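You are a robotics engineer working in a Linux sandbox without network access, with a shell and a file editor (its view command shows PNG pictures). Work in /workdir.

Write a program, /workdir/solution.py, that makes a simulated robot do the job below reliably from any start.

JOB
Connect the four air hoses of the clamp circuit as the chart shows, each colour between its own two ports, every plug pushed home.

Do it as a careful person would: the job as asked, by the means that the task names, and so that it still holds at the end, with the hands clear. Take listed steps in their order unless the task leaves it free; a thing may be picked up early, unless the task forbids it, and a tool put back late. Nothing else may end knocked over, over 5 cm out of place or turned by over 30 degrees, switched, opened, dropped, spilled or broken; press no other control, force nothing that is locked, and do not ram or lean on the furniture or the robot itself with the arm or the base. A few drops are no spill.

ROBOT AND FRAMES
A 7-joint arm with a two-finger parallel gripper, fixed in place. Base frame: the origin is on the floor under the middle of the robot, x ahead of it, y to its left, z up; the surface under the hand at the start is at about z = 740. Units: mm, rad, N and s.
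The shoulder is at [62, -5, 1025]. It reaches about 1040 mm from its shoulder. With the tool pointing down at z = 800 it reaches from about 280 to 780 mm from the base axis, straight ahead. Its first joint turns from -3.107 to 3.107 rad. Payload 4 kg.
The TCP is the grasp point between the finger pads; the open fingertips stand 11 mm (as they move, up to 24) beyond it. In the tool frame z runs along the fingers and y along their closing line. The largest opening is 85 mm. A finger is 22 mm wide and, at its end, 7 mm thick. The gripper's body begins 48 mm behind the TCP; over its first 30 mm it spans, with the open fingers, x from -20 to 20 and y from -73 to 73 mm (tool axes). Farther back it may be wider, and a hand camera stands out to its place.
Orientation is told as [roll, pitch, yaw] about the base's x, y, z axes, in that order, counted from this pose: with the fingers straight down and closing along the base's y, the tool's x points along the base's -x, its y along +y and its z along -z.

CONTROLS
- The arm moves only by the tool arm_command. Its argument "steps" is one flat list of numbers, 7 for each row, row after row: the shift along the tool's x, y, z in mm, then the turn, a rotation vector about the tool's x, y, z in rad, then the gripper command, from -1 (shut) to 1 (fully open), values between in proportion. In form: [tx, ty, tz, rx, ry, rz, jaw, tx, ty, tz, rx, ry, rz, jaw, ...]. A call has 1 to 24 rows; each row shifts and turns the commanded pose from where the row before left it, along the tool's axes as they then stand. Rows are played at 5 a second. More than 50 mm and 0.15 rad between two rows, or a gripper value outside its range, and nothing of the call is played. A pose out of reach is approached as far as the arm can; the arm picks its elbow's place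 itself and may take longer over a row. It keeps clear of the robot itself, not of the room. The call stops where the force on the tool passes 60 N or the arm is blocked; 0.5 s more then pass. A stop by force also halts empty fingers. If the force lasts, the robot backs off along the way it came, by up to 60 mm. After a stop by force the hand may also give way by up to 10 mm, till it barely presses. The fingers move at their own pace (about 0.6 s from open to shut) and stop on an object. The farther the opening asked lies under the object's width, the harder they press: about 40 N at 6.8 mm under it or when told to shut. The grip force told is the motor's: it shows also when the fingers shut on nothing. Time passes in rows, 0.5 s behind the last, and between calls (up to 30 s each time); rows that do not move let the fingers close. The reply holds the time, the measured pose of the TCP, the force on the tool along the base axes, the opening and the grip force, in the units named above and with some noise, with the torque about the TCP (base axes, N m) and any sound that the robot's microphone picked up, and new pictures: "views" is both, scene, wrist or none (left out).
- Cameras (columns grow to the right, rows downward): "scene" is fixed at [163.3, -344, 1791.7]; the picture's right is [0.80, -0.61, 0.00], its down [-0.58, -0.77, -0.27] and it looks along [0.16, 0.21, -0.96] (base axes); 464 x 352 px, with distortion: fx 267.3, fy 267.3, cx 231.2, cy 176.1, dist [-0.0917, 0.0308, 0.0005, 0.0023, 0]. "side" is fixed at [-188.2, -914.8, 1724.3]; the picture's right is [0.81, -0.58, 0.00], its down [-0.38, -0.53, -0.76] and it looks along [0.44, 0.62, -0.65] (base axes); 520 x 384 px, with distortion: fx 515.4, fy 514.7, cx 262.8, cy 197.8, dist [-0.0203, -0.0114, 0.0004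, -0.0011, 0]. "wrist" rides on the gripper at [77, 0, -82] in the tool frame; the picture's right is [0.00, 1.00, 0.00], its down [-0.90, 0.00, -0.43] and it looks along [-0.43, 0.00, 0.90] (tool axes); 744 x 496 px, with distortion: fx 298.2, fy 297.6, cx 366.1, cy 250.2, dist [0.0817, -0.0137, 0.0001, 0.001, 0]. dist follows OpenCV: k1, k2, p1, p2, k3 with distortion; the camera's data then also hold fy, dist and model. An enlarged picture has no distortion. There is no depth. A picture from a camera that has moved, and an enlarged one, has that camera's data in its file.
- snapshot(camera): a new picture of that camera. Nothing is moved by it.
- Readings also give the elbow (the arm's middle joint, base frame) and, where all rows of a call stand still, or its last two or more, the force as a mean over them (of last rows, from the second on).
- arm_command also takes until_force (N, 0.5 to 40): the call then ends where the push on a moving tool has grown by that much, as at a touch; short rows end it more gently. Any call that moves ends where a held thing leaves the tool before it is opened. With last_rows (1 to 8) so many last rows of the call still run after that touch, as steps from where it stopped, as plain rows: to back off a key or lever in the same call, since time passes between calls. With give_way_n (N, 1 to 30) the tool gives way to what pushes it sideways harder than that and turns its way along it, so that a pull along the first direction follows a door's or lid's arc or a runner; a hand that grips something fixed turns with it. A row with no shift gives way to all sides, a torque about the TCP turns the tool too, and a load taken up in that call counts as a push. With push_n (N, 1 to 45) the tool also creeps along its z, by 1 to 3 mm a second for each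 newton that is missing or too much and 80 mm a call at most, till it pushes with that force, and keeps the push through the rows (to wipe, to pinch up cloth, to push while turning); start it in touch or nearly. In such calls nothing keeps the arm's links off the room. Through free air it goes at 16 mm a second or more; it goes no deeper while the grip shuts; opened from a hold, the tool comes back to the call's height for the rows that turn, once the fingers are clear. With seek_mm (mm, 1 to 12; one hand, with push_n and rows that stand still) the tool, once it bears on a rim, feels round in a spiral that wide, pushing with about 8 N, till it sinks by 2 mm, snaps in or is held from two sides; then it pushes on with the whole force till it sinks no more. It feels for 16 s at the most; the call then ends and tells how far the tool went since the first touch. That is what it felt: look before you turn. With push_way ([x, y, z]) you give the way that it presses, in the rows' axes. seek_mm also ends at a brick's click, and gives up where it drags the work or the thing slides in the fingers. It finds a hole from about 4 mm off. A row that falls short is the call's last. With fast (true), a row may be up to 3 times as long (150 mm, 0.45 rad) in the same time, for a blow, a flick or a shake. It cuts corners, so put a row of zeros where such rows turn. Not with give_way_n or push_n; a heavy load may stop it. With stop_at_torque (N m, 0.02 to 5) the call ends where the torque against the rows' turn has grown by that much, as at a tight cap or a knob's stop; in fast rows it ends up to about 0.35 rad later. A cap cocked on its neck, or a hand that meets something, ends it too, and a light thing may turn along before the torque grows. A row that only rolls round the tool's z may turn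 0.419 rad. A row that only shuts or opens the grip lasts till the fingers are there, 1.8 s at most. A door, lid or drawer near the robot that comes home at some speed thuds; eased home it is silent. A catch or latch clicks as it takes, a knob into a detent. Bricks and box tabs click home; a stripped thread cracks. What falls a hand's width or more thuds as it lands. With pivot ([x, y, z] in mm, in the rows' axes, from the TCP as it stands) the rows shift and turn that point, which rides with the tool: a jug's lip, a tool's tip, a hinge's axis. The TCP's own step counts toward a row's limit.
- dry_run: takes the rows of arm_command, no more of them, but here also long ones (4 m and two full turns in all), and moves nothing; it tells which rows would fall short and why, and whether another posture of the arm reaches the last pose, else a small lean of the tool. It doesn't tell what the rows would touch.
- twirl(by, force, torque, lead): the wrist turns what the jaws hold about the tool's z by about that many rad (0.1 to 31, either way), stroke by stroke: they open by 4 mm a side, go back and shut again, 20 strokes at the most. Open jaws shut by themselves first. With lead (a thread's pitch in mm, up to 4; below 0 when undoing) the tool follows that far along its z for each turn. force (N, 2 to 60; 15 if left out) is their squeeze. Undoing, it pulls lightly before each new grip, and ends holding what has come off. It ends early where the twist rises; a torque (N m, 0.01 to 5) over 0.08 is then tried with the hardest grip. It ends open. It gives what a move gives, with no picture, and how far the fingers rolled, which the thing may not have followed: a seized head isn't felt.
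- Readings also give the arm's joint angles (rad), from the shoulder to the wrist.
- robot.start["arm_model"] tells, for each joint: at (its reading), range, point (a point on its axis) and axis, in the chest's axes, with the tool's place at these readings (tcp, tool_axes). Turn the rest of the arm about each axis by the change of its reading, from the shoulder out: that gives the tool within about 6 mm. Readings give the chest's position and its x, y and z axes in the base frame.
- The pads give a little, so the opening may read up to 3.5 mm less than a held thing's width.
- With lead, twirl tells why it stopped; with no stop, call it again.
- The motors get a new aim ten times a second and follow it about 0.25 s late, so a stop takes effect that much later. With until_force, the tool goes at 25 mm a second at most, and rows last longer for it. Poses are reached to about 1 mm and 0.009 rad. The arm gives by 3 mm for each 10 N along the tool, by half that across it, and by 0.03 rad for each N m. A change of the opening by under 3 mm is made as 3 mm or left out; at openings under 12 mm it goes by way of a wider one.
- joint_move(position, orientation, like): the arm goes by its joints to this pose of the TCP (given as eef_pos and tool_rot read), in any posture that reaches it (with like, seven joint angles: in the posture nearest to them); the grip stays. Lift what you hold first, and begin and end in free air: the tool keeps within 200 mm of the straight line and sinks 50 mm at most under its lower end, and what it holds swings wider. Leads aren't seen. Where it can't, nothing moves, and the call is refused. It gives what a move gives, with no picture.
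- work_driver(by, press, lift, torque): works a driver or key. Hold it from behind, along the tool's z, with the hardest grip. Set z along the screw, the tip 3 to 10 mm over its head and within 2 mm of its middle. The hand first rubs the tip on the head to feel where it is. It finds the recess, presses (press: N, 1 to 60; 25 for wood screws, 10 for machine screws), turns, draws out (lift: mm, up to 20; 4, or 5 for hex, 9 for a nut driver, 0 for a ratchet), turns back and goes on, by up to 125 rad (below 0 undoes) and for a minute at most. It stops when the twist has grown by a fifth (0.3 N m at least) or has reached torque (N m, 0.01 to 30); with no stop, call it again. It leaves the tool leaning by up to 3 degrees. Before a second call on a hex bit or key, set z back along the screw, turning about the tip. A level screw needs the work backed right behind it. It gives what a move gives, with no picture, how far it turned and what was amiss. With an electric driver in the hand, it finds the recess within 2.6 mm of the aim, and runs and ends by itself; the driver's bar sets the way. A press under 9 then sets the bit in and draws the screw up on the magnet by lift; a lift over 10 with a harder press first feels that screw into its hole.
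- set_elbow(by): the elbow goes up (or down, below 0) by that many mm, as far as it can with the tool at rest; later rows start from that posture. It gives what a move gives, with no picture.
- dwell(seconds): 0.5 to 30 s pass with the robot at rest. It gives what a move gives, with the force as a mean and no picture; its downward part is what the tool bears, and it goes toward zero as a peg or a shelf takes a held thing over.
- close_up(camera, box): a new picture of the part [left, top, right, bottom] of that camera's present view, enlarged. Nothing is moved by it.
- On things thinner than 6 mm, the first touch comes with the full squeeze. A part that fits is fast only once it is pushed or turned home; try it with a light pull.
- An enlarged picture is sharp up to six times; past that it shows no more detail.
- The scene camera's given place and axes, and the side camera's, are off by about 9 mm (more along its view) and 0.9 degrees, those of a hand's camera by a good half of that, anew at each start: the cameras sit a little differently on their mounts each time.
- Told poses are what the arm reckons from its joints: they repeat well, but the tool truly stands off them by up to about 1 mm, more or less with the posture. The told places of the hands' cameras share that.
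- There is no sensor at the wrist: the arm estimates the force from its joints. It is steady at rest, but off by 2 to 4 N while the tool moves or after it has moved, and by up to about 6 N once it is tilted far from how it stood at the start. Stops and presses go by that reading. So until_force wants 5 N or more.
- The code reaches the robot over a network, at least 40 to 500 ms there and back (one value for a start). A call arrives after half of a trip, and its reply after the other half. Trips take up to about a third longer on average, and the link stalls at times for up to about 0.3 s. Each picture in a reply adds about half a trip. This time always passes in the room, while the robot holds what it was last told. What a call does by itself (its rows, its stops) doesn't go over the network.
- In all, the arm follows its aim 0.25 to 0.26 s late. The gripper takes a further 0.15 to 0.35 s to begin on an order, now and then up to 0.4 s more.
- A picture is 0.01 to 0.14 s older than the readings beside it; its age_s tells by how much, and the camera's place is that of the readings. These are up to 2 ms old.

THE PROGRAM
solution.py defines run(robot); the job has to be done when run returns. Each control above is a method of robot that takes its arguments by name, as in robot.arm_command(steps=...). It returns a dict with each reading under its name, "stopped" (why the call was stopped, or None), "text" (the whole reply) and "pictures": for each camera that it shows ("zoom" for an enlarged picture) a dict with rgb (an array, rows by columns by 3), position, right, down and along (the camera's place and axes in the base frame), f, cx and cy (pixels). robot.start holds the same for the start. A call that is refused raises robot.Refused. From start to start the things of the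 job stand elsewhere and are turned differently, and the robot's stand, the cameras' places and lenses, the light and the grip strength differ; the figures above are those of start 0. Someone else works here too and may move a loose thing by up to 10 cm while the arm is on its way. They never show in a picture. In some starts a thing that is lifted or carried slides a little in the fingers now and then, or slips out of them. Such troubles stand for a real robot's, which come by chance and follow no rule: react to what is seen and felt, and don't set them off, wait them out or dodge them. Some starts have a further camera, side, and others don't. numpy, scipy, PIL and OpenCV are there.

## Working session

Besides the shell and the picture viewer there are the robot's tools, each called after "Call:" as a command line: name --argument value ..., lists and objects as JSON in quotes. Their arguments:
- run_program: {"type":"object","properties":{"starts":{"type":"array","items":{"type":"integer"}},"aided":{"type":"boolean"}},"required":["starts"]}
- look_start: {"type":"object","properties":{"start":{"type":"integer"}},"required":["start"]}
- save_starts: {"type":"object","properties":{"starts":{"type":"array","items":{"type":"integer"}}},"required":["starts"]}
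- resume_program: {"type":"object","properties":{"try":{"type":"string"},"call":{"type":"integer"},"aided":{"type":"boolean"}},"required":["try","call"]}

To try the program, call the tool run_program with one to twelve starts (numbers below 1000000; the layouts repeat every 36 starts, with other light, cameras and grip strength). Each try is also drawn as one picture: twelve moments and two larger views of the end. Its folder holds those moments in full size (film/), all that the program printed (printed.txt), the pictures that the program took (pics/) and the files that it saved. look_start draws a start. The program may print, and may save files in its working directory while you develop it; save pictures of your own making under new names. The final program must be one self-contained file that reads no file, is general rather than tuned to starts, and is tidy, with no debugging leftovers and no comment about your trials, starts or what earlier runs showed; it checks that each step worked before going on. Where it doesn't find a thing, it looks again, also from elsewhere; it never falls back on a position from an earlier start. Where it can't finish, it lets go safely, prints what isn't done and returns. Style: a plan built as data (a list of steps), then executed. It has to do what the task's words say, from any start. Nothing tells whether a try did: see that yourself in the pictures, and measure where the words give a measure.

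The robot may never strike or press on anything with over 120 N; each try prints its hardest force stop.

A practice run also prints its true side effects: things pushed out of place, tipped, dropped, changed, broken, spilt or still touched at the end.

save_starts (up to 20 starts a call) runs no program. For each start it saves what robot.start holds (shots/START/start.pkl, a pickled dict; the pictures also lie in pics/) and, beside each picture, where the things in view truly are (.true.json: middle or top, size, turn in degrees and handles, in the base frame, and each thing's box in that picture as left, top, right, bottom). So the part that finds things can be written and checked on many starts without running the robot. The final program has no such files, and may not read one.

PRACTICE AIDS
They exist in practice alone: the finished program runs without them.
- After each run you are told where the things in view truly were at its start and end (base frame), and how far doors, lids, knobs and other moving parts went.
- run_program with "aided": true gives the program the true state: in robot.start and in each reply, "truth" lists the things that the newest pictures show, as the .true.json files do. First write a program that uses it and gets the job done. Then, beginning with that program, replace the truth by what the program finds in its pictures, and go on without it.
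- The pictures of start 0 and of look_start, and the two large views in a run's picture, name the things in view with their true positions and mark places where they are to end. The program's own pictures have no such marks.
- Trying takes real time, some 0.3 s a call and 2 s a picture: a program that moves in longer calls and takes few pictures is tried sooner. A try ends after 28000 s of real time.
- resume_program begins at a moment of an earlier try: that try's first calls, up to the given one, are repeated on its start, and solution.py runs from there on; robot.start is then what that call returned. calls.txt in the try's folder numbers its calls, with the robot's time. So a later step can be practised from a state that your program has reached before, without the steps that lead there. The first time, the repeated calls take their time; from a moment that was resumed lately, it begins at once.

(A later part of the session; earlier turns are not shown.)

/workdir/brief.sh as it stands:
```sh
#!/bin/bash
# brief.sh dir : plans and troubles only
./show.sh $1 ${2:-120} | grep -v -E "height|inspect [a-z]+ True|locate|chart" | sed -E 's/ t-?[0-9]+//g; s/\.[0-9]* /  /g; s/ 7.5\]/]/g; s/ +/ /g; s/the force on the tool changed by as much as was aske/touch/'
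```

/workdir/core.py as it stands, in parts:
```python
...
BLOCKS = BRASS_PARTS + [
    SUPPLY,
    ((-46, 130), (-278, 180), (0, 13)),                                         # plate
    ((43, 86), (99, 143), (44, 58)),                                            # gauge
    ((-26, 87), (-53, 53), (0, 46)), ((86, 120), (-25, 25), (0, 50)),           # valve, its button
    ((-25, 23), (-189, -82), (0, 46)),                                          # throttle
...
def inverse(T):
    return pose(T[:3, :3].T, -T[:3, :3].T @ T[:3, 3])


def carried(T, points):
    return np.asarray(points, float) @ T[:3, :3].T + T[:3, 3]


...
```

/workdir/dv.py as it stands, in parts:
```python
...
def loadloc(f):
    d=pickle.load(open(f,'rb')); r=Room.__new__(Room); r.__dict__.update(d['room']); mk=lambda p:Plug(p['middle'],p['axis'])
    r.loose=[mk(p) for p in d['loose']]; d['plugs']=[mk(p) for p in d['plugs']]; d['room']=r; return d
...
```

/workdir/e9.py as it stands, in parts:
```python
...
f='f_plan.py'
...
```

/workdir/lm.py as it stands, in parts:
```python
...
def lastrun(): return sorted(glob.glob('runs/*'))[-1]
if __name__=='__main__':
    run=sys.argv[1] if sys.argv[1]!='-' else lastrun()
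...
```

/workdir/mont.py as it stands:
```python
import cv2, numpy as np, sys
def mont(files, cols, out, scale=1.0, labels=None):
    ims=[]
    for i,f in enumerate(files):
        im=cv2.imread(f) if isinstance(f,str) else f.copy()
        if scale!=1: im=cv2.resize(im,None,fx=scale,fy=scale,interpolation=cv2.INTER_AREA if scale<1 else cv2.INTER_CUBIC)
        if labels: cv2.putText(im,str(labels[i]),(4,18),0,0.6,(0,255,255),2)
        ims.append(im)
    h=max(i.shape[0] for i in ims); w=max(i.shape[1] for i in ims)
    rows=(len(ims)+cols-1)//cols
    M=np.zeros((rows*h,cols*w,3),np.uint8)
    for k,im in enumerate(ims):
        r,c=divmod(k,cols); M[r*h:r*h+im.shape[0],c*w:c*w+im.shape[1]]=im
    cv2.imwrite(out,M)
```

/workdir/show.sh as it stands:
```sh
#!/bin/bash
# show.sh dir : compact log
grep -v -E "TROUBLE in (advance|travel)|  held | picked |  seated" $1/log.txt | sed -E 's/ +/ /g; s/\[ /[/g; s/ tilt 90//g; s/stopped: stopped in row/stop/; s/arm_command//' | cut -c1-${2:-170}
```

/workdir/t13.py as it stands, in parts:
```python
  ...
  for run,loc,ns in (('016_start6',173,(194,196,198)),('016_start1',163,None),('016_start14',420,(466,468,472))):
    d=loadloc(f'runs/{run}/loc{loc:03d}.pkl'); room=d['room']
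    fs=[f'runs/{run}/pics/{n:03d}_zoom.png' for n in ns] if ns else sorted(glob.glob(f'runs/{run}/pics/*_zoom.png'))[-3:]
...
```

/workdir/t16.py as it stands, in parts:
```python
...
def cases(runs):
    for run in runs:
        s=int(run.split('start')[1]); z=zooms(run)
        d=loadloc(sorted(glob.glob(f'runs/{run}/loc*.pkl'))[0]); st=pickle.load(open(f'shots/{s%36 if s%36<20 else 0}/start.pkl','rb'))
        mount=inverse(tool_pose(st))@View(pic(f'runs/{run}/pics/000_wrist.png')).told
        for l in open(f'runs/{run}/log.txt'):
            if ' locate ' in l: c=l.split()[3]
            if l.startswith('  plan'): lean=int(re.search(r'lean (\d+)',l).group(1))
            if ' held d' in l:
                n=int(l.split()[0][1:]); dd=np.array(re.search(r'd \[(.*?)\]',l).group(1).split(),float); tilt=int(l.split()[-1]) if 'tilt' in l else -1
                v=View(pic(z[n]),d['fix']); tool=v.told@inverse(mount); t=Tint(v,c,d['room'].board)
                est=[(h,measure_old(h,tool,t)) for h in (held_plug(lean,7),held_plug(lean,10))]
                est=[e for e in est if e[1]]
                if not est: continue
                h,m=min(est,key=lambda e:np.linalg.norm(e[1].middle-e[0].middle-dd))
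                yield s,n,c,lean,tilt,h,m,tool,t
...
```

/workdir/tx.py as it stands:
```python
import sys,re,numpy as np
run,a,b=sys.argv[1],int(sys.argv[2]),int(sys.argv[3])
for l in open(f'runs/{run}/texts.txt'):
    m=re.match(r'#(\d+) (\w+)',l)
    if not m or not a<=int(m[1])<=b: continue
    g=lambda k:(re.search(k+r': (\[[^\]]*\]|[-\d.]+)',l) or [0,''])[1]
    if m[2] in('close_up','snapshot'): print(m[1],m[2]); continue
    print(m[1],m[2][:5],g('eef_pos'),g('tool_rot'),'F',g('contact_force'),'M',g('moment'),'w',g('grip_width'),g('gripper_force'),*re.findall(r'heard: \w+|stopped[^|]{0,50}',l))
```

```bash
cd /workdir && cat src/b_board.py src/c_plugs.py src/d_room.py
```

```text
# ------------------------------------------------------------------ finding the board
def brass(view):
    """How brass-coloured each pixel is, from 0 to 1."""
    r, g, b = cv2.split(balanced(view.rgb))
    return ((np.minimum(r, 1.3 * g) - b) / (r + 20) / 0.45).clip(0, 1).astype(np.float32)


def ring_response(flat, grain):
    """Where a level map with this many mm a pixel shows a brass ring round a bore."""
    span = np.arange(-int(17 / grain), int(17 / grain) + 1) * grain
    x, y = np.meshgrid(span, span)
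    radius = np.hypot(x, y)

    def mean(zone):
        return cv2.filter2D(flat, -1, (zone / zone.sum()).astype(np.float32))

    ring = (radius > 4.8) & (radius < 8.0)
    weakest = np.min([mean(ring & (side > 0)) for side in (x, -x, y, -y)], axis=0)
    return weakest - mean(radius < 3.2), mean((radius > 14) & (radius < 17))


def level_grid(middle, half, grain):
    span = np.arange(-half, half + grain / 2, grain)
    x, y = np.meshgrid(span, span)
    return np.stack([x, y, 0 * x], axis=-1) + middle


def ring_places(view, z):
    """Places at height z where the picture shows something like a port."""
    grid = level_grid(np.r_[view.eye[:2], z], 520, 1.0)
    bore, around = ring_response(sample(brass(view), view.pixels(grid)), 1.0)
    score = bore - 0.5 * around
    peaks = (score == ndimage.maximum_filter(score, 15)) & (score > 0.12)
    return grid[peaks][np.argsort(-score[peaks])[:40], :2]


def match_board(places):
    """The board's pose that puts most ports on these places, and how many those are."""
    model = np.array([complex(*xy) for xy in PORTS.values()])
    seen = places[:, 0] + 1j * places[:, 1]
    best = (0, 0, None)
    for i, j in itertools.combinations(range(len(model)), 2):
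        factors = (seen[None] - seen[:, None]) / (model[j] - model[i])
        for k, m in zip(*np.nonzero(np.abs(np.abs(factors) - 1) < 0.12)):
            off = np.abs((seen[k] + factors[k, m] * (model - model[i]))[:, None] - seen)
            hit = off.min(axis=1) < 6
            found = (hit.sum(), -off.min(axis=1)[hit].sum(), (model[hit], seen[off.argmin(axis=1)[hit]]))
            best = max(best, found, key=lambda f: f[:2])
    if best[0] < 2:
        return None, 0
    return board_pose(*best[2], BENCH_Z), best[0]


def board_pose(model, seen, z):
    """The level pose that takes model points to seen ones (both complex)."""
    angle = np.angle(np.sum((seen - seen.mean()) * np.conj(model - model.mean())))
    origin = seen.mean() - np.exp(1j * angle) * model.mean()
    return pose(turn(angle * UP), [origin.real, origin.imag, z])


def bore_pixel(view, tint, port, within):
    """The pixel of the bore's middle within so many mm of this port, or None."""
    grain = 0.25
    grid = level_grid(port, within + 10, grain)
    pixels = view.pixels(grid)
    if not view.shows(view.pixels(level_grid(port, 8, 8))).all() or unit(view.eye - port)[2] < 0.3:
        return None
    flat = sample(tint, pixels)
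    score = ring_response(flat, grain)[0] * (np.linalg.norm(grid - port, axis=-1) <= within)
    if score.max() < 0.3:
        return None
    middle = grid[np.unravel_index(score.argmax(), score.shape)]
    for _ in range(3):
        radius = np.linalg.norm(grid - middle, axis=-1)
        rim, bore = np.median(flat[(radius > 5) & (radius < 7.5)]), np.median(flat[radius < 2.5])
        weight = ((0.75 * rim + 0.25 * bore - flat) / (0.5 * (rim - bore) + 1e-6)).clip(0, 1) * (radius < 6)
        if not 25 < weight.sum() * grain ** 2 < 85:
            return None
        middle = np.tensordot(weight, grid, 2) / weight.sum()
    return view.pixels(middle)


def calibrate(views, board, joints):
    """The errors of the camera's mount and of the joints, the board's pose and the ports' places.

    The views are corrected by it. Gives None if they do not agree."""
    model = np.array([(*xy, PORT_HEIGHT) for xy in PORTS.values()], float)
    tints, postures = [brass(view) for view in views], np.array([view.q for view in views])
    spread = np.repeat([33, 0.05, 0.02, 1e3, 1.0], [3, 3, 7, 4, model.size])

    def unpack(x):
        fix, placed = pose(turn(x[3:6]), x[:3]), board @ pose(turn(x[16] * UP), x[13:16])
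        for view, stray in zip(views, joints.stray(postures, x[6:13])):
            view.camera = stray @ view.told @ fix
        return fix, placed, carried(placed, model + x[17:].reshape(-1, 3))

    def misses(x, sightings):
        ports = unpack(x)[2]
        return np.concatenate([(view.pixels(ports[list(seen)]) - list(seen.values())).ravel()
                               for view, seen in sightings] + [x / spread])

    x = np.zeros(len(spread))
    for within in (20, 8, 3):
        ports, sightings = unpack(x)[2], []
        for view, tint in zip(views, tints):
            pixels = [bore_pixel(view, tint, port, within) for port in ports]
            if seen := {i: pixel for i, pixel in enumerate(pixels) if pixel is not None}:
                sightings.append((view, seen))
        if len(sightings) < 4:
            return None
        fit = least_squares(misses, x, loss="soft_l1", f_scale=0.4, x_scale="jac", args=(sightings,))
        x = fit.x
    errors = np.abs(fit.fun[:-len(x)])
    if len(errors) < 50 or np.median(errors) > 0.3:
        return None
    fix, placed, ports = unpack(x)
    return fix, x[6:13], placed, dict(zip(PORTS, ports))


# ------------------------------------------------------------------ finding plugs and hoses
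class Plug:
    """The middle of a plug's sleeve and the axis towards its stem."""

    def __init__(self, middle, axis):
        self.middle, self.axis = np.array(middle, float), unit(axis)

    def at(self, along):
        return self.middle + np.multiply.outer(along, self.axis)

    def moved(self, T):
        return Plug(carried(T, self.middle), T[:3, :3] @ self.axis)

    def off(self, other):
        return (np.linalg.norm(self.middle - other.middle),
                np.arccos(np.clip(self.axis @ other.axis, -1, 1)))


def corners(box):
    return np.array(list(itertools.product(*box)), float)


def ramp(values, low, high):
    return ((values - low) / (high - low)).clip(0, 1)


class Tint:
    """One hose colour in one view.

    share (0 to 1) says where it is, body also where other hoses cross it, and strength marks its edges."""

    def __init__(self, view, colour, board):
        self.view = view
        rgb = balanced(view.rgb)
        hue, saturation, value = cv2.split(cv2.cvtColor(cv2.GaussianBlur(rgb, (0, 0), 0.6), cv2.COLOR_RGB2HSV))
        off = (hue - HUES[colour] + 180) % 360 - 180
        if colour == "yellow":
            share = ramp(off, -8, -4) * ramp(off, 22, 14) * ramp(saturation, 0.35, 0.6)
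            alike, strict = BRASS_PARTS, ramp(off + 25 * (saturation - 0.72), -3.5, -0.5)
        else:
            share = ramp(np.abs(off), 22, 12) * ramp(saturation, 0.25, 0.5)
            alike, strict = [SUPPLY] * (colour == "blue"), ramp(off + 25 * (saturation - 0.66), -3.5, -0.5)
        doubtful = np.zeros(hue.shape, np.uint8)
        for box in alike:
            points = carried(board, corners(box))
            if view.depth(points).max() > 10:
                cv2.fillConvexPoly(doubtful, cv2.convexHull(view.pixels(points).round().astype(np.int32)), 1)
        doubtful = cv2.dilate(doubtful, np.ones((5, 5), np.uint8)) > 0
        gate = np.where(doubtful, strict, 1) * ramp(value, 14, 30)
        self.share = (share * gate).astype(np.float32)
        other = cv2.dilate(((saturation > 0.4) & (np.abs(off) > 30)).astype(np.uint8), np.ones((5, 5)))
        self.body = np.maximum(self.share, other * cv2.morphologyEx(self.share, cv2.MORPH_CLOSE, np.ones((13, 13))))
        pure = cv2.cvtColor(np.float32([[[HUES[colour], 1, 1]]]), cv2.COLOR_HSV2RGB)[0, 0]
        near = cv2.dilate(self.share, np.ones((5, 5), np.uint8))
        self.strength = ((rgb @ unit(pure - pure.mean())).clip(0) * np.where(doubtful, strict, near)).astype(np.float32)

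    def ridge(self):
        """Pixels along the middle of the coloured lines."""
        thickness = cv2.distanceTransform((self.share > 0.5).astype(np.uint8), cv2.DIST_L2, cv2.DIST_MASK_PRECISE)
        rows, columns = np.nonzero((thickness >= cv2.dilate(thickness, np.ones((3, 3))) - 0.5) & (thickness > 0))
        return np.c_[columns, rows][::1 + len(rows) // 1500]

    def blobs(self, z):
        """The middles of patches that are as thick as a sleeve at about this height."""
        view = self.view
        solid = cv2.morphologyEx((self.body > 0.5).astype(np.uint8), cv2.MORPH_CLOSE, np.ones((2, 2), np.uint8))
        solid = np.roll(solid, (-1, -1), axis=(0, 1))
        thickness = cv2.distanceTransform(solid, cv2.DIST_L2, cv2.DIST_MASK_PRECISE)
        rows, columns = np.nonzero(thickness > 1.5)
        depth = view.depth(view.at_height(np.c_[columns, rows], z))
        core = np.zeros(solid.shape, bool)
        core[rows, columns] = (depth > 0) & (thickness[rows, columns] * depth / view.f[0] > 4.2)
        labels, count = ndimage.label(ndimage.binary_dilation(core, iterations=2))
        return np.array(ndimage.center_of_mass(core, labels, range(1, count + 1))).reshape(-1, 2)[:, ::-1]


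def outline(plug, eye):
    """Points on the sleeve's outline as seen from the eye, and points a little outside them."""
    to_eye = eye - plug.middle
    height = to_eye @ plug.axis
    front = across(plug.axis, unit(to_eye))
    side = np.cross(plug.axis, front)
    edge = np.arccos(min(1.0, RIB_RADIUS / max(to_eye @ front, 1e-6)))
    points, outwards = [], []
    for sign in (1, -1):
        spoke = np.cos(edge) * front + sign * np.sin(edge) * side
        points.append(plug.at(np.linspace(-11, 11, 12)) + RIB_RADIUS * spoke)
        outwards.append(np.tile(spoke, (12, 1)))
        angles = np.linspace(-1.15, 1.15, 11)[:, None] + np.pi * (sign * height > SLEEVE_HALF)
        spokes = np.cos(angles) * front + np.sin(angles) * side
        rim = plug.at(sign * (SLEEVE_HALF - 0.15)) + RIM_RADIUS * spokes
        normal = unit(np.cross(np.cross(plug.axis, spokes), rim - eye))
        points.append(rim)
        outwards.append(normal * np.sign(np.sum(normal * (rim - plug.middle), axis=1))[:, None])
    return np.concatenate(points), np.concatenate(outwards)


def end_arcs(plug, eye):
    """Three arcs where the colour ends (at the stem, before and behind the ferrule) and their outward directions."""
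    front = across(plug.axis, unit(eye - plug.middle))
    side = np.cross(plug.axis, front)
    height = (eye - plug.middle) @ plug.axis
    points = []
    for along, outer, inner, y in ((SLEEVE_HALF, SHOULDER_RADIUS, STEM_RADIUS, [-5, -4.2, -2, -1, 0, 1, 2, 4.2, 5]),
                                   (-SLEEVE_HALF, SHOULDER_RADIUS, FERRULE_RADIUS, np.linspace(-4, 4, 9)),
                                   (FERRULE_END, NECK_RADIUS, HOSE_RADIUS, np.linspace(-0.8, 0.8, 9))):
        y = np.array(y)[:, None]
        near = np.sqrt(outer ** 2 - y * y)
        if (height - along) * along > 0:
            near = np.where(np.abs(y) < inner, np.sqrt(np.abs(inner ** 2 - y * y)), -near)
        points.append(plug.at(along) + y * side + near * front)
    return np.concatenate(points), np.repeat([plug.axis, -plug.axis, plug.axis], 9, axis=0)


def edges_near(plug, tint, reach, shape=outline):
    """The outline's points, their outward normals, the colour's edge beside each, and which have one."""
    view = tint.view
    points, outwards = shape(plug, view.eye)
    pixels = view.pixels(points)
    normals = unit(view.pixels(points + outwards) - pixels)
    scale = view.f[0] / max(view.depth(plug.middle), 20.0)
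    width = max(1.0, 0.2 * scale)
    steps = np.arange(-max(reach * scale, 2.0), max(reach * scale, 2.0) + 0.1, width / 4)
    line = pixels[:, None] + steps[:, None] * normals[:, None]
    inner, outer = (sample(tint.strength, line + s * width * normals[:, None]) for s in (-1, 1))
    inside, outside = (sample(tint.share, line + s * 2 * width * normals[:, None]) for s in (-1, 1))
    drop = (inner - outer).clip(0) * (inside > 0.5) * (outside < 0.6)
    weight = (drop - 0.7 * drop.max(axis=1, keepdims=True)).clip(0)
    weight *= np.abs(steps - steps[drop.argmax(axis=1)][:, None]) < 1.5 * width
    offset = weight @ steps / weight.sum(axis=1).clip(1e-6)
    found = (drop.max(axis=1) > 3) & view.shows(pixels)
    return points, normals, pixels + offset[:, None] * normals, found, np.abs(offset) / scale


def agreement(plug, tint):
    """The share of the sleeve's outline that lies on the colour's edges."""
    *_, found, off = edges_near(plug, tint, 1.5)
    return np.mean(found & (off < 0.8))


def fit_sleeve(plug, tints, reaches=(4, 2.5, 1.5, 1), level=False):
    """The plug moved onto the colour's edges, and the share of its outline that lies on them.

    With level it keeps its height and its slope."""
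    free = np.array([1, 1, not level, 1, not level])
    for reach in reaches:
        seen = [(tint.view, *edges_near(plug, tint, reach)[:4]) for tint in tints]
        if sum(found.sum() for *_, found in seen) < 8:
            return plug, 0.0
        first = across(plug.axis)
        tilts = np.stack([first, np.cross(plug.axis, first)])

        def change(x, plug=plug, tilts=tilts):
            R = turn((free * x)[3:] @ tilts / 13)
            return pose(R, plug.middle + (free * x)[:3] - R @ plug.middle)

        def misses(x, plug=plug, seen=seen):
            T = change(x)
            parts = [np.sum((view.pixels(carried(T, points[found])) - edge[found]) * normals[found], axis=1)
                     * view.depth(plug.middle) / view.f[0] for view, points, normals, edge, found in seen]
            return np.concatenate(parts + [x * 0.02])

        plug = plug.moved(change(least_squares(misses, np.zeros(5), loss="cauchy", f_scale=0.15 * reach,
                                               diff_step=1e-4, max_nfev=12).x))
    return plug, np.mean(sorted(agreement(plug, tint) for tint in tints)[-2:])


def best_axis(middle, tints):
    """The direction in which a sleeve about this middle best matches the coloured patches."""
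    k = np.arange(300) + 0.5
    z = k / len(k)
    axes = np.c_[np.sqrt(1 - z * z) * np.cos(2.4 * k), np.sqrt(1 - z * z) * np.sin(2.4 * k), z]
    score = np.zeros(len(axes))
    for tint in tints:
        sight = unit(middle - tint.view.eye)
        plane = np.stack([across(sight), np.cross(sight, across(sight))])
        offsets = level_grid(np.zeros(3), 16, 1.0).reshape(-1, 3)[:, :2] @ plane
        cosine = np.abs(axes @ sight)[:, None]
        side = unit(np.cross(axes, sight))
        room = SLEEVE_RADIUS ** 2 - (side @ offsets.T) ** 2
        length = SLEEVE_HALF * np.sqrt(1 - cosine ** 2) + cosine * np.sqrt(room.clip(0))
        inside = (room > 0) & (np.abs(np.cross(side, sight) @ offsets.T) < length)
        score += inside @ (sample(tint.body, tint.view.pixels(middle + offsets)) - 0.5)
    return axes[score.argmax()]


def hose_behind(plug, tints):
    """How much more hose shows behind the plug than before it, from -1 to 1."""
    along = np.linspace(26, 36, 6)
    votes = []
    for tint in tints:
        side = unit(np.cross(plug.axis, tint.view.eye - plug.middle))
        spread = np.multiply.outer(np.outer(1 + 0.25 * (along - 26), np.linspace(-1, 1, 7)), side)
        ends = [tint.view.pixels(plug.at(sign * along)[:, None] + spread) for sign in (-1, 1)]
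        behind, before = (sample(tint.share, end).max(axis=1).mean() for end in ends)
        votes.append(behind - before)
    return np.mean(votes)


def crossing(eyes, rays):
    """The point nearest to these rays and how far it is from them."""
    squares = np.eye(3) - rays[:, :, None] * rays[:, None, :]
    point = np.linalg.solve(squares.sum(axis=0) + 1e-9 * np.eye(3), np.einsum("nij,nj->i", squares, eyes))
    return point, np.linalg.norm(np.einsum("nij,nj->ni", squares, point - eyes), axis=1).max()


def find_plugs(tints, board):
    """The plugs of one colour that at least two views agree on, best first."""
    bench = board[2, 3]
    rays = [tint.view.rays(tint.blobs(bench + 10)) for tint in tints]
    guesses = []
    for i, j in itertools.combinations(range(len(tints)), 2):
        for a, b in itertools.product(rays[i], rays[j]):
            point, miss = crossing(np.array([tints[i].view.eye, tints[j].view.eye]), np.array([a, b]))
            x, y, z = carried(inverse(board), point)
            on_chart = x > CHART_FOOT[0] and CHART_SPAN[0] < y < CHART_SPAN[1]
            if miss < 4 and a @ b < 0.985 and -2 < z < 150 and not on_chart:
                guesses.append((miss, point))
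    plugs, tried = [], []
    for _, point in sorted(guesses, key=lambda guess: guess[0])[:24]:
        if any(np.linalg.norm(point - other) < 4 for other in tried):
            continue
        tried.append(point)
        plug, quality = fit_sleeve(Plug(point, best_axis(point, tints)), tints)
        behind = hose_behind(plug, tints)
        if quality > 0.5 and plug.middle[2] > bench + 4:
            plug = Plug(plug.middle, plug.axis * (1 if behind >= 0 else -1))
            plug.quality, plug.sureness = quality, abs(behind)
            plugs.append(plug)
    kept = []
    for plug in sorted(plugs, key=lambda plug: -plug.quality):
        if all(plug.off(other)[0] > 13 for other in kept):
            kept.append(plug)
    return kept


def thinned(points):
    """One of the points for each cube of 4 mm."""
    return points[np.unique(np.round(points / 4), axis=0, return_index=True)[1]]


def hose_points(tints, board):
    """Points that show the colour in all of the views."""
    shares = [(tint.view, cv2.GaussianBlur(tint.share, (0, 0), 1.5)) for tint in tints]
    clouds = [np.zeros((0, 3))]
    for tint in tints:
        if len(pixels := tint.ridge()):
            low, high = (tint.view.at_height(pixels, board[2, 3] + z) for z in (-5, 165))
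            points = np.linspace(low, high, 170, axis=1)
            votes = np.min([sample(share, view.pixels(points)) for view, share in shares], axis=0)
            votes = ndimage.gaussian_filter1d(votes, 2, axis=1, mode="constant") * np.linspace(1, 0.9, 170)
            clouds.append(points[np.arange(len(points)), votes.argmax(axis=1)][votes.max(axis=1) > 0.35])
    return thinned(np.concatenate(clouds))


def stretches(cloud):
    """The middles and directions of the places where the points lie in a line."""
    found = []
    for point in cloud:
        near = cloud[np.linalg.norm(cloud - point, axis=1) < 14]
        middle = near.mean(axis=0)
        if len(near) > 4 and all(np.linalg.norm(middle - other) > 12 for other, _ in found):
            _, spread, axes = np.linalg.svd(near - middle)
            if spread[1] < 0.25 * spread[0]:
                found.append((middle, axes[0]))
    return found


def measure_held(held, tool, tint):
    """The gripped plug in the tool frame from the ends of its sleeve, or None if they are not seen."""
    view, expected = tint.view, held.moved(tool)
    inward = np.cross([0, 1, 0], held.axis)
    spread = np.array([3.0, 1.0, 0.1])            # how far it may have slid along and across, and turned
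    _, normals, edges, found, _ = edges_near(expected, tint, 7, end_arcs)
    usable = found.reshape(3, -1).sum(axis=1) >= 4
    if usable[0]:                                 # colour beside the front edge is a hose that crosses it
        steps = np.array([[[aside, -back] for back in range(4)] for aside in (-9.5, 9.5)])
        ways = np.array([normals[4, ::-1] * [-1, 1], normals[4]]) * view.f[0] / view.depth(expected.middle)
        usable[0] = sample(tint.share, np.median(edges[:9][found[:9]], axis=0) + steps @ ways).max() < 0.5

    def slid(x):
        return Plug(held.middle + x[0] * held.axis + x[1] * inward, held.axis + x[2] * inward)

    def offsets(x, which):
        points = end_arcs(slid(x).moved(tool), view.eye)[0]
        return (np.sum((view.pixels(points) - edges) * normals, axis=1) * view.depth(points) / view.f[0])[which]

    def misses(x, which):
        off = offsets(x, which) / 0.15
        return np.r_[np.sign(off) * np.sqrt(2 * np.log1p(off * off / 2)), x / spread]

    best, least = None, 30.0
    for arcs in np.array([[1, 1, 1], [0, 1, 1], [1, 1, 0], [0, 1, 0]], bool):
        if usable[arcs].all():
            guess = [np.median(offsets(np.zeros(3), found & np.repeat([False, True, False], 9))), 0, 0]
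            fit = least_squares(misses, guess, x_scale=spread, args=(found & np.repeat(arcs, 9),))
            cost = np.sum(fit.fun[-3:] ** 2) + 3 * np.median(fit.fun[:-3] ** 2) * arcs.sum() + 9 * np.sum(~arcs)
            if cost < least:
                best, least = slid(fit.x), cost
    return best


def height_over(home, tints):
    """How far a plug stands above its home, from the top of its sleeve; None if it is not there."""
    heights, covers = [], []
    for tint in tints:
        view = tint.view
        front = across(home.axis, unit(view.eye - home.middle))
        flank = home.at(np.linspace(-10, 6, 9))[:, None] + np.outer(np.arange(-5, 6), np.cross(home.axis, front))
        covers.append(sample(tint.share, view.pixels(flank + 5 * front)).mean())
        points, _, edges, found, _ = (part[9:18] for part in edges_near(home.moved(pose(place=3 * UP)), tint, 5, end_arcs))
        if found.sum() > 4 and unit(view.eye - home.middle)[2] < 0.87:
            pixels = view.pixels(points)
            up = view.pixels(points + UP) - pixels
            heights.append(3 + np.median((np.sum((edges - pixels) * up, axis=1) / np.sum(up * up, axis=1))[found]))
    return np.quantile(heights or [0.0], 0.5, method="lower") if np.mean(sorted(covers)[-2:]) > 0.5 else None


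def read_legend(view, board):
    """The colour of each line of the chart's legend, or None if the view does not show all four clearly."""
    slope = np.subtract(CHART_TOP, CHART_FOOT)
    plane = np.array([[0, 1, 0], unit([slope[0], 0, slope[1]])])
    patch, slips = (level_grid(np.zeros(3), half, 3.0)[..., :2].reshape(-1, 2) for half in (3, 21))
    places = np.array(list(LEGEND.values()))[:, None, None] + (slips[:, None] + patch * [4, 1]) @ plane
    pixels = view.pixels(carried(board, places))
    shares = {colour: sample(Tint(view, colour, board).share, pixels).mean(axis=-1) for colour in HUES}
    score, colours = max((np.min([shares[colour][line] for line, colour in enumerate(colours)], axis=0).max(), colours)
                         for colours in itertools.permutations(HUES))
    return dict(zip(LEGEND, colours)) if score > 0.6 else None
# ------------------------------------------------------------------ room for the hand
PAD_HALF = 11.0
HOLD_OPENING, GRIP_OPENING, WIDE_OPENING = 15.0, 25.0, 85.0


def fingertip(opening):
    """How far the fingertips stand beyond the TCP."""
    return 24.2 - 57.15 + np.sqrt(57.15 ** 2 - (opening / 2 - 5) ** 2)


def hand_boxes(opening):
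    """The hand as boxes in the tool frame; the first four are the fingers."""
    half, tip = opening / 2, fingertip(opening)
    paired = [((-PAD_HALF, PAD_HALF), (half, half + 7.5), (tip - 36, tip)),
              ((-7, 7), (half + 7.5, half + 14), (tip - 36, tip - 6)),
              ((-15, 15), (half + 1, half + 35), (-30, tip - 36)),
              ((-19, 19), (9, 50 + 0.6 * half), (-48, -30))]
    boxes = [(x, tuple(sorted(sign * np.array(y))), z) for x, y, z in paired for sign in (1, -1)]
    return boxes + [((-20, 20), (-63 - 0.24 * half, 63 + 0.24 * half), (-78, -48)),
                    ((-20, 20), (-46, 46), (-97, -78)),
                    ((-38, 38), (-18, 18), (-270, -97)), ((-29, 29), (-29, 29), (-270, -97)),
                    ((-18, 18), (-38, 38), (-270, -97)),
                    ((-54, -30), (-18, 18), (-122, -80)),
                    ((37, 70), (-6, 6), (-128, -103)), ((63, 101), (-18, 18), (-122, -82)),
                    ((35, 79), (-46, 46), (-168, -136))]


def skin(boxes, spacing):
    """Points all over the boxes' faces."""
    points = []
    for box in boxes:
        lines = [np.linspace(low, high, int(np.ceil((high - low) / spacing)) + 1) for low, high in box]
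        grid = np.array(list(itertools.product(*lines)))
        points.append(grid[((grid == grid.min(axis=0)) | (grid == grid.max(axis=0))).any(axis=1)])
    return np.concatenate(points)


@functools.cache
def hand_skin(opening):
    boxes = hand_boxes(opening)
    return skin(boxes[:4], 6), skin(boxes[4:], 15)


def box_distance(points, box):
    low, high = np.array(box, float).T
    out = np.maximum(low - points, points - high)
    return np.linalg.norm(out.clip(0), axis=-1) + out.max(axis=-1).clip(None, 0)


def rod_distance(points, a, b):
    share = ((points - a) @ (b - a) / np.sum((b - a) ** 2)).clip(0, 1)
    return np.linalg.norm(points - a - share[..., None] * (b - a), axis=-1)


def brushing(cloud, poses, opening):
    """For each tool pose, how many of these hose points the fingers and the rest of the hand meet."""
    cloud = cloud[box_distance(cloud, list(zip(poses[:, :3, 3].min(axis=0), poses[:, :3, 3].max(axis=0)))) < 190]
    local = np.einsum("nji,nkj->nki", poses[:, :3, :3], cloud - poses[:, None, :3, 3])
    local[..., 1] = np.abs(local[..., 1])
    fingers = ((-PAD_HALF, PAD_HALF), (8, opening / 2 + 8), (-12, fingertip(opening)))
    rest = np.min([box_distance(local, box) for box in hand_boxes(opening)[4:] if box[1][1] > 0], axis=0)
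    return (box_distance(local, fingers) < 3).sum(axis=1), (rest < 2).sum(axis=1)


class Room:
    """What the hand has to keep clear of."""

    REACH = 40.0                          # distances are told up to this

    def __init__(self, board, ports, column):
        self.board, self.ports, self.column = board, ports, column
        self.bench = board[2, 3]
        self.seated = {}                  # port name -> colour
        self.loose = []                   # plugs lying about, other than the one wanted
        self.hoses = {colour: np.zeros((0, 3)) for colour in HUES}

    def cloud(self, but=None):
        """The points on all hoses but this one."""
        return np.concatenate([points for colour, points in self.hoses.items() if colour != but])

    def home(self, port):
        """A plug as it stands when it is home in this port."""
        return Plug(self.ports[port] + SLEEVE_HALF * UP, -UP)

    def stands_in(self, plug, port):
        return rod_distance(plug.middle, *self.home(port).at([-10, 15])) < 8

    def is_open(self, points, rim=-30):
        """Whether these places are on the bench, this far from its edges, and not hidden by the chart."""
        x, y, _ = np.moveaxis(carried(inverse(self.board), points), -1, 0)
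        on_chart = (x > CHART_FOOT[0]) & (y > CHART_SPAN[0] - 40) & (y < CHART_SPAN[1] + 40)
        return (box_distance(np.stack([x, y], axis=-1), BENCH) < -rim) & ~on_chart

    def settled(self, plug, radius=SLEEVE_RADIUS):
        """The plug laid flat on the bench if it was measured nearly so."""
        if plug.middle[2] - self.bench - radius > 1.2 or abs(plug.axis[2]) > 0.2:
            return plug
        return Plug(np.r_[plug.middle[:2], self.bench + radius], plug.axis * [1, 1, 0])

    def distance(self, points, bench=True):
        """From each point to the nearest solid thing."""
        local = carried(inverse(self.board), points)
        nearest = np.minimum(self.REACH, local[..., 2]) if bench else np.full(local.shape[:-1], self.REACH)
        slope = np.subtract(CHART_TOP, CHART_FOOT)
        along, out = unit(slope), unit([-slope[1], slope[0]])
        side = local[..., ::2] - CHART_FOOT
        on_chart = np.stack([side @ along, local[..., 1], side @ out], axis=-1)
        nearest = np.minimum(nearest, box_distance(on_chart, ((0, np.hypot(*slope)), CHART_SPAN, (-60, 0))))
        nearest = np.minimum(nearest, rod_distance(points, self.column * [1, 1, 0], self.column) - 75)
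        low = local[..., 2] < 100 + self.REACH
        found, inside, outside = nearest[low], local[low], points[low]
        for box in BLOCKS:
            found = np.minimum(found, box_distance(inside, box))
        for a, b in itertools.pairwise(SUPPLY_LINE):
            found = np.minimum(found, rod_distance(inside, a, b) - 5)
        for plug in self.loose + [self.home(port) for port in self.seated]:
            found = np.minimum(found, rod_distance(outside, plug.at(-17), plug.at(19)) - SLEEVE_RADIUS)
        nearest[low] = found
        return nearest

    def clearance(self, poses, opening):
        """For each tool pose, how far the fingers (bench aside) and the rest are from solid things."""
        fingers, rest = (np.einsum("nij,kj->nki", poses[:, :3, :3], points) + poses[:, None, :3, 3]
                         for points in hand_skin(opening))
        under = fingers[..., 2].min(axis=1) < self.bench - 0.5
        return np.where(under, -1, self.distance(fingers, False).min(axis=1)), self.distance(rest).min(axis=1)

    def arm_clearance(self, places):
        """How far forearm and wrist are from solid things, from the joints' places."""
        shares = np.linspace(0, 1, 5)[:, None]
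        points = np.concatenate([places[:, None, a] + shares * (places[:, None, b] - places[:, None, a])
                                 for a, b in ((3, 5), (5, 6))], axis=1)
        around = 52 * np.concatenate([np.eye(3), -np.eye(3), unit(corners([(-1, 1)] * 3))])
        return self.distance(points[:, :, None] + around).min(axis=(1, 2))
```

```bash
cd /workdir && cat runs/029_start13/log.txt | cut -c1-200; python3 tx.py 029_start13 1 200 | tail -40
```

```text
over 17
#1 914s  held d [-0.1  0.   1.2] taken [-5.73, 0.0, 20.14] lean 37.6 err [-0.4 -1.  -0.6] tilt 1
#3 922s  SWEEP None {'IN': array([-180.])}
#5 923s  held d [-0.1  0.   1.3] taken [-5.73, 0.0, 20.14] lean 38.2 err [-0.2 -0.9 -0.6] tilt 2
#20 940s  press False depth 12.1 peak 51
#21 940s  held d [-0.1  0.   0.5] taken [-5.73, 0.0, 20.14] lean 39.1 err [-0.6 -0.4 -0.5] tilt 1
#21 940s  seated
#22 940s  held d [-0.1  0.   0.5] taken [-5.73, 0.0, 20.14] lean 39.0 err [-0.6 -0.4 -0.4] tilt 1
#36 957s  press False depth 15.7 peak 48
#36 957s  PUSH_AGAIN False {}
   #37 arm_command {'until_force': 15.0} stopped: stopped in row 3: the force on the tool changed by as much as was aske [] [392.2, -43.2, 825.5] F [1.0, -3.1, 8.6] w 14.8
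#38 959s  HOLDS_FAST True {}
4 arm_c [392.8, -42.8, 844.9] [0.0, -0.658, -1.833] F [1.6, 0.0, 1.2] M [0.09, -0.05, -0.01] w 14.8 37.2
5 close_up
6 arm_c [390.6, -42.1, 840.5] [0.01, -0.663, -1.846] F [1.1, -0.6, 2.7] M [0.38, -0.22, 0.01] w 14.8 37.4
7 arm_c [390.9, -42.1, 836.5] [0.01, -0.663, -1.846] F [1.5, -1.1, 3.2] M [0.23, -0.04, 0.02] w 14.8 36.6
8 arm_c [392.1, -42.6, 834.3] [0.016, -0.667, -1.848] F [3.2, -2.3, 10.0] M [0.32, -0.29, 0.0] w 14.8 36.4
9 arm_c [392.4, -42.6, 830.9] [0.01, -0.665, -1.843] F [3.0, -0.6, 13.2] M [0.32, -0.09, 0.15] w 14.8 36.7
10 arm_c [392.6, -42.6, 829.8] [0.009, -0.668, -1.845] F [1.9, -0.5, 21.3] M [0.3, -0.12, 0.1] w 14.8 36.8
11 arm_c [392.5, -42.5, 828.3] [0.007, -0.674, -1.845] F [0.6, 0.1, 25.9] M [-0.06, -0.11, -0.02] w 14.8 37.2
12 arm_c [392.6, -42.4, 827.9] [0.007, -0.677, -1.847] F [0.0, -0.5, 30.9] M [0.02, -0.08, 0.02] w 14.8 36.7
13 arm_c [392.5, -42.3, 827.3] [0.014, -0.675, -1.848] F [1.4, -2.0, 35.8] M [0.03, -0.17, -0.02] w 14.8 36.7
14 arm_c [392.5, -42.3, 827.2] [0.012, -0.677, -1.848] F [0.3, -0.1, 40.2] M [0.02, -0.15, -0.05] w 14.8 37.6
15 arm_c [392.6, -42.5, 826.3] [0.012, -0.679, -1.85] F [0.0, 0.2, 43.7] M [-0.12, -0.21, -0.04] w 14.8 36.7
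16 arm_c [392.5, -42.4, 826.1] [0.016, -0.684, -1.852] F [0.9, -1.3, 48.0] M [-0.23, -0.16, -0.01] w 14.8 36.7
17 arm_c [392.4, -42.6, 825.5] [0.018, -0.686, -1.853] F [0.6, -0.8, 50.9] M [-0.34, -0.19, -0.01] w 14.8 36.7
18 arm_c [392.1, -43.6, 829.4] [0.009, -0.655, -1.842] F [3.4, -3.5, -11.0] M [0.47, -0.38, 0.11] w 14.8 37.1
19 arm_c [392.1, -43.4, 830.0] [0.007, -0.667, -1.843] F [1.0, -2.3, 10.7] M [0.2, -0.11, 0.04] w 14.8 36.8
20 arm_c [391.9, -43.7, 830.2] [0.009, -0.658, -1.841] F [3.1, -0.9, -1.8] M [0.47, -0.27, 0.09] w 14.8 37.3
21 close_up
22 close_up
23 arm_c [391.8, -43.7, 830.2] [0.01, -0.656, -1.843] F [0.5, -1.9, 1.4] M [0.43, -0.21, 0.03] w 24.8 0.1
24 arm_c [392.6, -43.6, 832.0] [-0.005, -0.621, -1.832] F [-0.1, -2.7, 3.1] M [0.56, -0.31, 0.06] w 24.8 0.0
25 arm_c [392.7, -43.7, 832.0] [-0.005, -0.621, -1.832] F [0.2, -2.8, 3.0] M [0.51, -0.31, 0.09] w 14.8 37.0
26 arm_c [392.7, -43.6, 831.8] [-0.002, -0.625, -1.834] F [0.3, -1.8, 13.7] M [0.39, -0.3, 0.09] w 14.8 36.6
27 arm_c [393.0, -43.2, 830.8] [-0.003, -0.631, -1.836] F [-0.4, -1.7, 22.6] M [0.19, -0.18, 0.03] w 14.8 37.1
28 arm_c [392.7, -43.0, 829.0] [0.0, -0.637, -1.838] F [0.2, -2.1, 30.1] M [0.1, -0.2, 0.08] w 14.8 37.0
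29 arm_c [392.7, -42.9, 828.9] [0.0, -0.639, -1.84] F [-0.1, -2.2, 35.6] M [0.03, -0.18, 0.09] w 14.8 36.6
30 arm_c [392.7, -42.9, 828.5] [0.002, -0.64, -1.84] F [-0.6, -1.8, 40.3] M [-0.05, -0.17, 0.13] w 14.8 37.0
31 arm_c [392.6, -42.9, 828.3] [0.002, -0.642, -1.841] F [-0.8, -1.8, 43.4] M [-0.1, -0.16, 0.12] w 14.8 36.8
32 arm_c [392.1, -43.0, 827.3] [0.005, -0.646, -1.843] F [0.0, -2.8, 45.4] M [-0.34, -0.18, 0.14] w 14.8 36.7
33 arm_c [392.1, -43.1, 826.1] [0.005, -0.649, -1.843] F [-0.1, -2.9, 48.5] M [-0.45, -0.18, 0.05] w 14.8 37.2
34 arm_c [392.5, -43.1, 820.9] [0.004, -0.646, -1.841] F [0.1, -2.6, 40.0] M [-0.26, -0.21, 0.14] w 14.8 36.6
35 arm_c [392.3, -43.4, 822.9] [-0.001, -0.618, -1.831] F [4.1, -3.7, -6.3] M [0.33, -0.19, 0.0] w 14.8 37.4
36 arm_c [392.3, -43.3, 822.8] [-0.002, -0.623, -1.834] F [3.0, -3.2, 3.0] M [0.16, -0.16, -0.02] w 14.8 37.0
37 arm_c [392.2, -43.2, 825.5] [0.0, -0.623, -1.832] F [1.0, -3.1, 8.6] M [0.21, -0.26, 0.14] w 14.8 36.3 stopped in row 3: the force on the tool changed by as muc
38 arm_c [392.4, -43.0, 825.3] [-0.002, -0.628, -1.832] F [0.9, -3.1, 15.4] M [0.09, -0.22, 0.11] w 14.8 36.9
39 arm_c [392.4, -43.0, 825.3] [-0.002, -0.63, -1.831] F [-0.3, -1.8, 1.8] M [0.44, -0.27, 0.07] w 24.8 0.1
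40 arm_c [398.8, -18.0, 857.8] [-0.004, -0.618, -1.833] F [0.2, -1.2, 3.0] M [0.46, -0.28, 0.07] w 24.8 0.0
41 arm_c [398.8, -18.3, 857.9] [-0.004, -0.618, -1.833] F [0.1, -1.1, 3.1] M [0.48, -0.31, 0.08] w 24.8 0.0
42 arm_c [398.5, -18.3, 882.4] [-0.004, -0.618, -1.833] F [0.1, -2.3, 1.5] M [0.29, -0.18, 0.02] w 24.8 0.2
43 arm_c [399.6, -18.7, 990.6] [-0.002, -0.618, -1.833] F [1.2, -1.4, 1.2] M [0.27, -0.1, -0.05] w 24.8 0.1
```

```bash
cd /workdir && ls runs/029_start13 runs/029_start13/pics runs/029_start13/film; cat dv.py | head -60; ./brief.sh runs/028_start16 150 | tail -32
```

```text
runs/029_start13:
calls.txt
film
film.png
log.txt
pics
printed.txt
solution.py
texts.txt

runs/029_start13/film:
00_0s.png
01_42s.png
02_81s.png
03_113s.png
04_159s.png
05_226s.png
06_316s.png
07_446s.png
08_625s.png
09_734s.png
10_861s.png
11_971s.png

runs/029_start13/pics:
427_zoom.json
427_zoom.png
431_zoom.json
431_zoom.png
447_zoom.json
447_zoom.png
448_zoom.json
448_zoom.png
import json,cv2,pickle,glob,numpy as np
from core import *
from mont import mont
np.set_printoptions(precision=2,suppress=True,linewidth=200)
def pic(f):
    j=json.load(open(f[:-4]+'.json')); j['rgb']=cv2.imread(f)[:,:,::-1]; return j
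def loadloc(f):
    d=pickle.load(open(f,'rb')); r=Room.__new__(Room); r.__dict__.update(d['room']); mk=lambda p:Plug(p['middle'],p['axis'])
    r.loose=[mk(p) for p in d['loose']]; d['plugs']=[mk(p) for p in d['plugs']]; d['room']=r; return d
def draw(view,plug,im=None,col=(255,0,255)):
    im=np.ascontiguousarray(view.rgb[:,:,::-1].clip(0,255).astype(np.uint8)) if im is None else im
    for p in view.pixels(np.r_[outline(plug,view.eye)[0],plug.at(np.array([26.,-23]))]): cv2.circle(im,tuple(int(round(x)) for x in p),1,col,-1)
    return im
def mount_of(run):
    st=View(pic(run+'/pics/000_wrist.png')); return st
import re
def zooms(run):
    "call number -> zoom picture"
    calls=[int(l.split()[0][1:]) for l in open(f'runs/{run}/texts.txt') if l.startswith('#') and l.split()[1]=='close_up']
    return dict(zip(calls,sorted(glob.glob(f'runs/{run}/pics/*_zoom.png'),key=lambda f:int(f.split('/')[-1].split('_')[0]))))
#346 858s press False depth -0 peak 11
#368 882s press False depth 12 peak 49
#369 882s HIDDEN
#372 890s SWEEP None
#390 910s press False depth 10 peak 48
#391 910s HIDDEN
#394 912s HIDDEN
#399 918s press False depth 0 peak 19
#407 926s press False depth -0 peak 11
#410 933s SWEEP None
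#428 953s press False depth 9 peak 52
#429 953s HIDDEN
#432 956s HIDDEN
#436 960s press False depth -0 peak 14
#439 962s HIDDEN
#444 968s press False depth -0 peak 11
#447 976s SWEEP None
#453 982s press False depth -0 peak 10
#460 988s press False depth -0 peak 12
 #461 TROUBLE in insert the stem did not find the bore
 #461 TROUBLE in seat the stem did not find the bore
 plan IN az -90 from [-127 170 ] h-42 lean 35 cost 3 spot [-87 41 ] h120
479 REFUSED joint_move it found no way there; nothing moved
#496 1124s HIDDEN
#505 1135s press True depth 12 peak 21
 plan SHIFT from [-96 -31 66.9] h-106 stub 83 lean 70 cost 1 spot [-105 -240 ] h150
 plan SHIFT from [-94 -229 ] h-160 lean 90 cost 0 spot [-105 -240 ] h150
 plan A az 15 from [-104 -235 ] h155 lean 45 cost 2 spot None
#590 1361s press True depth 12 peak 20
599 REFUSED joint_move it found no way there; nothing moved
629 REFUSED joint_move it found no way there; nothing moved
calls 639 cpu 88
```

```bash
cd /workdir && cat mont.py; python3 -c "
from dv import *
ims=[cv2.imread(f) for f in sorted(glob.glob('runs/029_start13/pics/*.png'))]
ims=[cv2.resize(i,(500,333)) for i in ims]
cv2.imwrite('v/m.png',np.vstack([np.hstack(ims[:2]),np.hstack(ims[2:])]))
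"
```

```text
import cv2, numpy as np, sys
def mont(files, cols, out, scale=1.0, labels=None):
    ims=[]
    for i,f in enumerate(files):
        im=cv2.imread(f) if isinstance(f,str) else f.copy()
        if scale!=1: im=cv2.resize(im,None,fx=scale,fy=scale,interpolation=cv2.INTER_AREA if scale<1 else cv2.INTER_CUBIC)
        if labels: cv2.putText(im,str(labels[i]),(4,18),0,0.6,(0,255,255),2)
        ims.append(im)
    h=max(i.shape[0] for i in ims); w=max(i.shape[1] for i in ims)
    rows=(len(ims)+cols-1)//cols
    M=np.zeros((rows*h,cols*w,3),np.uint8)
    for k,im in enumerate(ims):
        r,c=divmod(k,cols); M[r*h:r*h+im.shape[0],c*w:c*w+im.shape[1]]=im
    cv2.imwrite(out,M)
```

View /workdir/v/m.png

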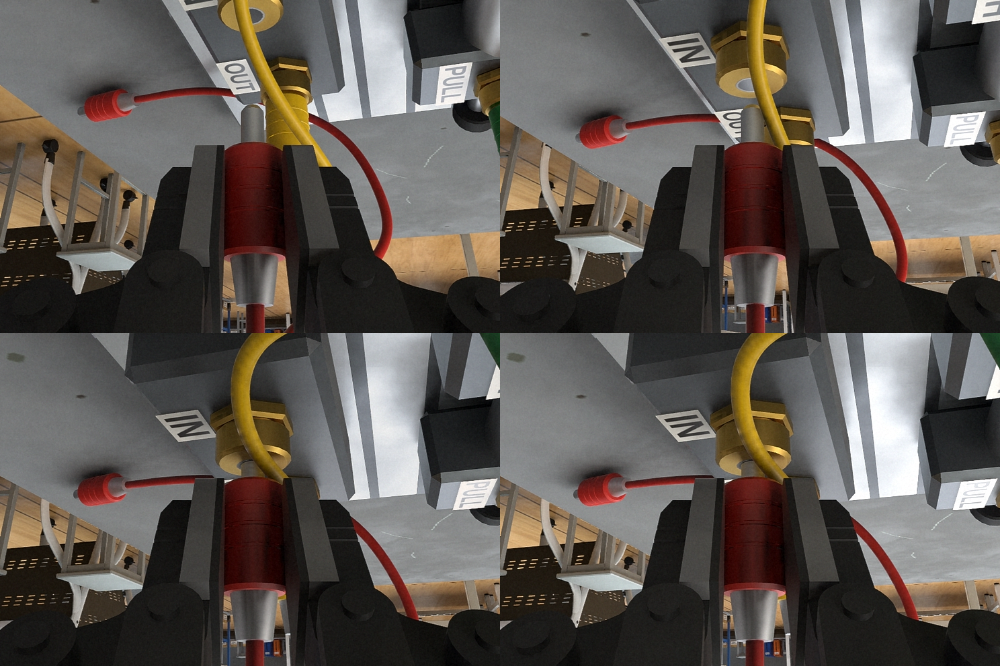

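```bash
cd /workdir && cat > t46.py <<'E'
from dv import *
import sys
import os
def top(run,loc,title=''):
    d=loadloc(f'runs/{run}/loc{loc:03d}.pkl'); r=d['room']; S=1.3
    im=np.full((int(380*S),int(480*S),3),255,np.uint8)
    P=lambda x,y:(int((190-y)*S),int((220-x)*S))
    for b in BLOCKS[:-1]: cv2.rectangle(im,P(b[0][0],b[1][0]),P(b[0][1],b[1][1]),(150,150,150),1)
    col=dict(red=(0,0,255),yellow=(0,180,200),green=(0,160,0),blue=(255,0,0))
    for c,pts in r.hoses.items():
        L=carried(inverse(r.board),pts); shown=[]
        for p in L:
            cv2.circle(im,P(*p[:2]),2,col[c],-1)
        for p in L:
            if all(np.linalg.norm(p-q)>30 for q in shown):
                shown.append(p); cv2.putText(im,'%d'%p[2],P(p[0],p[1]-4),0,0.38,(0,0,0),1)
    cv2.putText(im,run+' %d'%loc,(4,14),0,0.5,(0,0,0),1)
    return im
if __name__=='__main__':
    ims=[]
    for run in sys.argv[1:]:
        locs=[int(f[-7:-4]) for f in sorted(glob.glob(f'runs/{run}/loc*.pkl')) if pickle.load(open(f,'rb'))['colour']=='red']
        ims.append(top(run,locs[0]))
    mont(ims,2 if len(ims)<5 else 4,'v/m.png',1 if len(ims)<5 else 0.75)
E
python3 t46.py 028_start13 028_start16 028_start10 028_start11 028_start15 028_start17 026_start3 026_start4 026_start5 026_start7 020_start8 020_start9
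```

```text
(no output)
```

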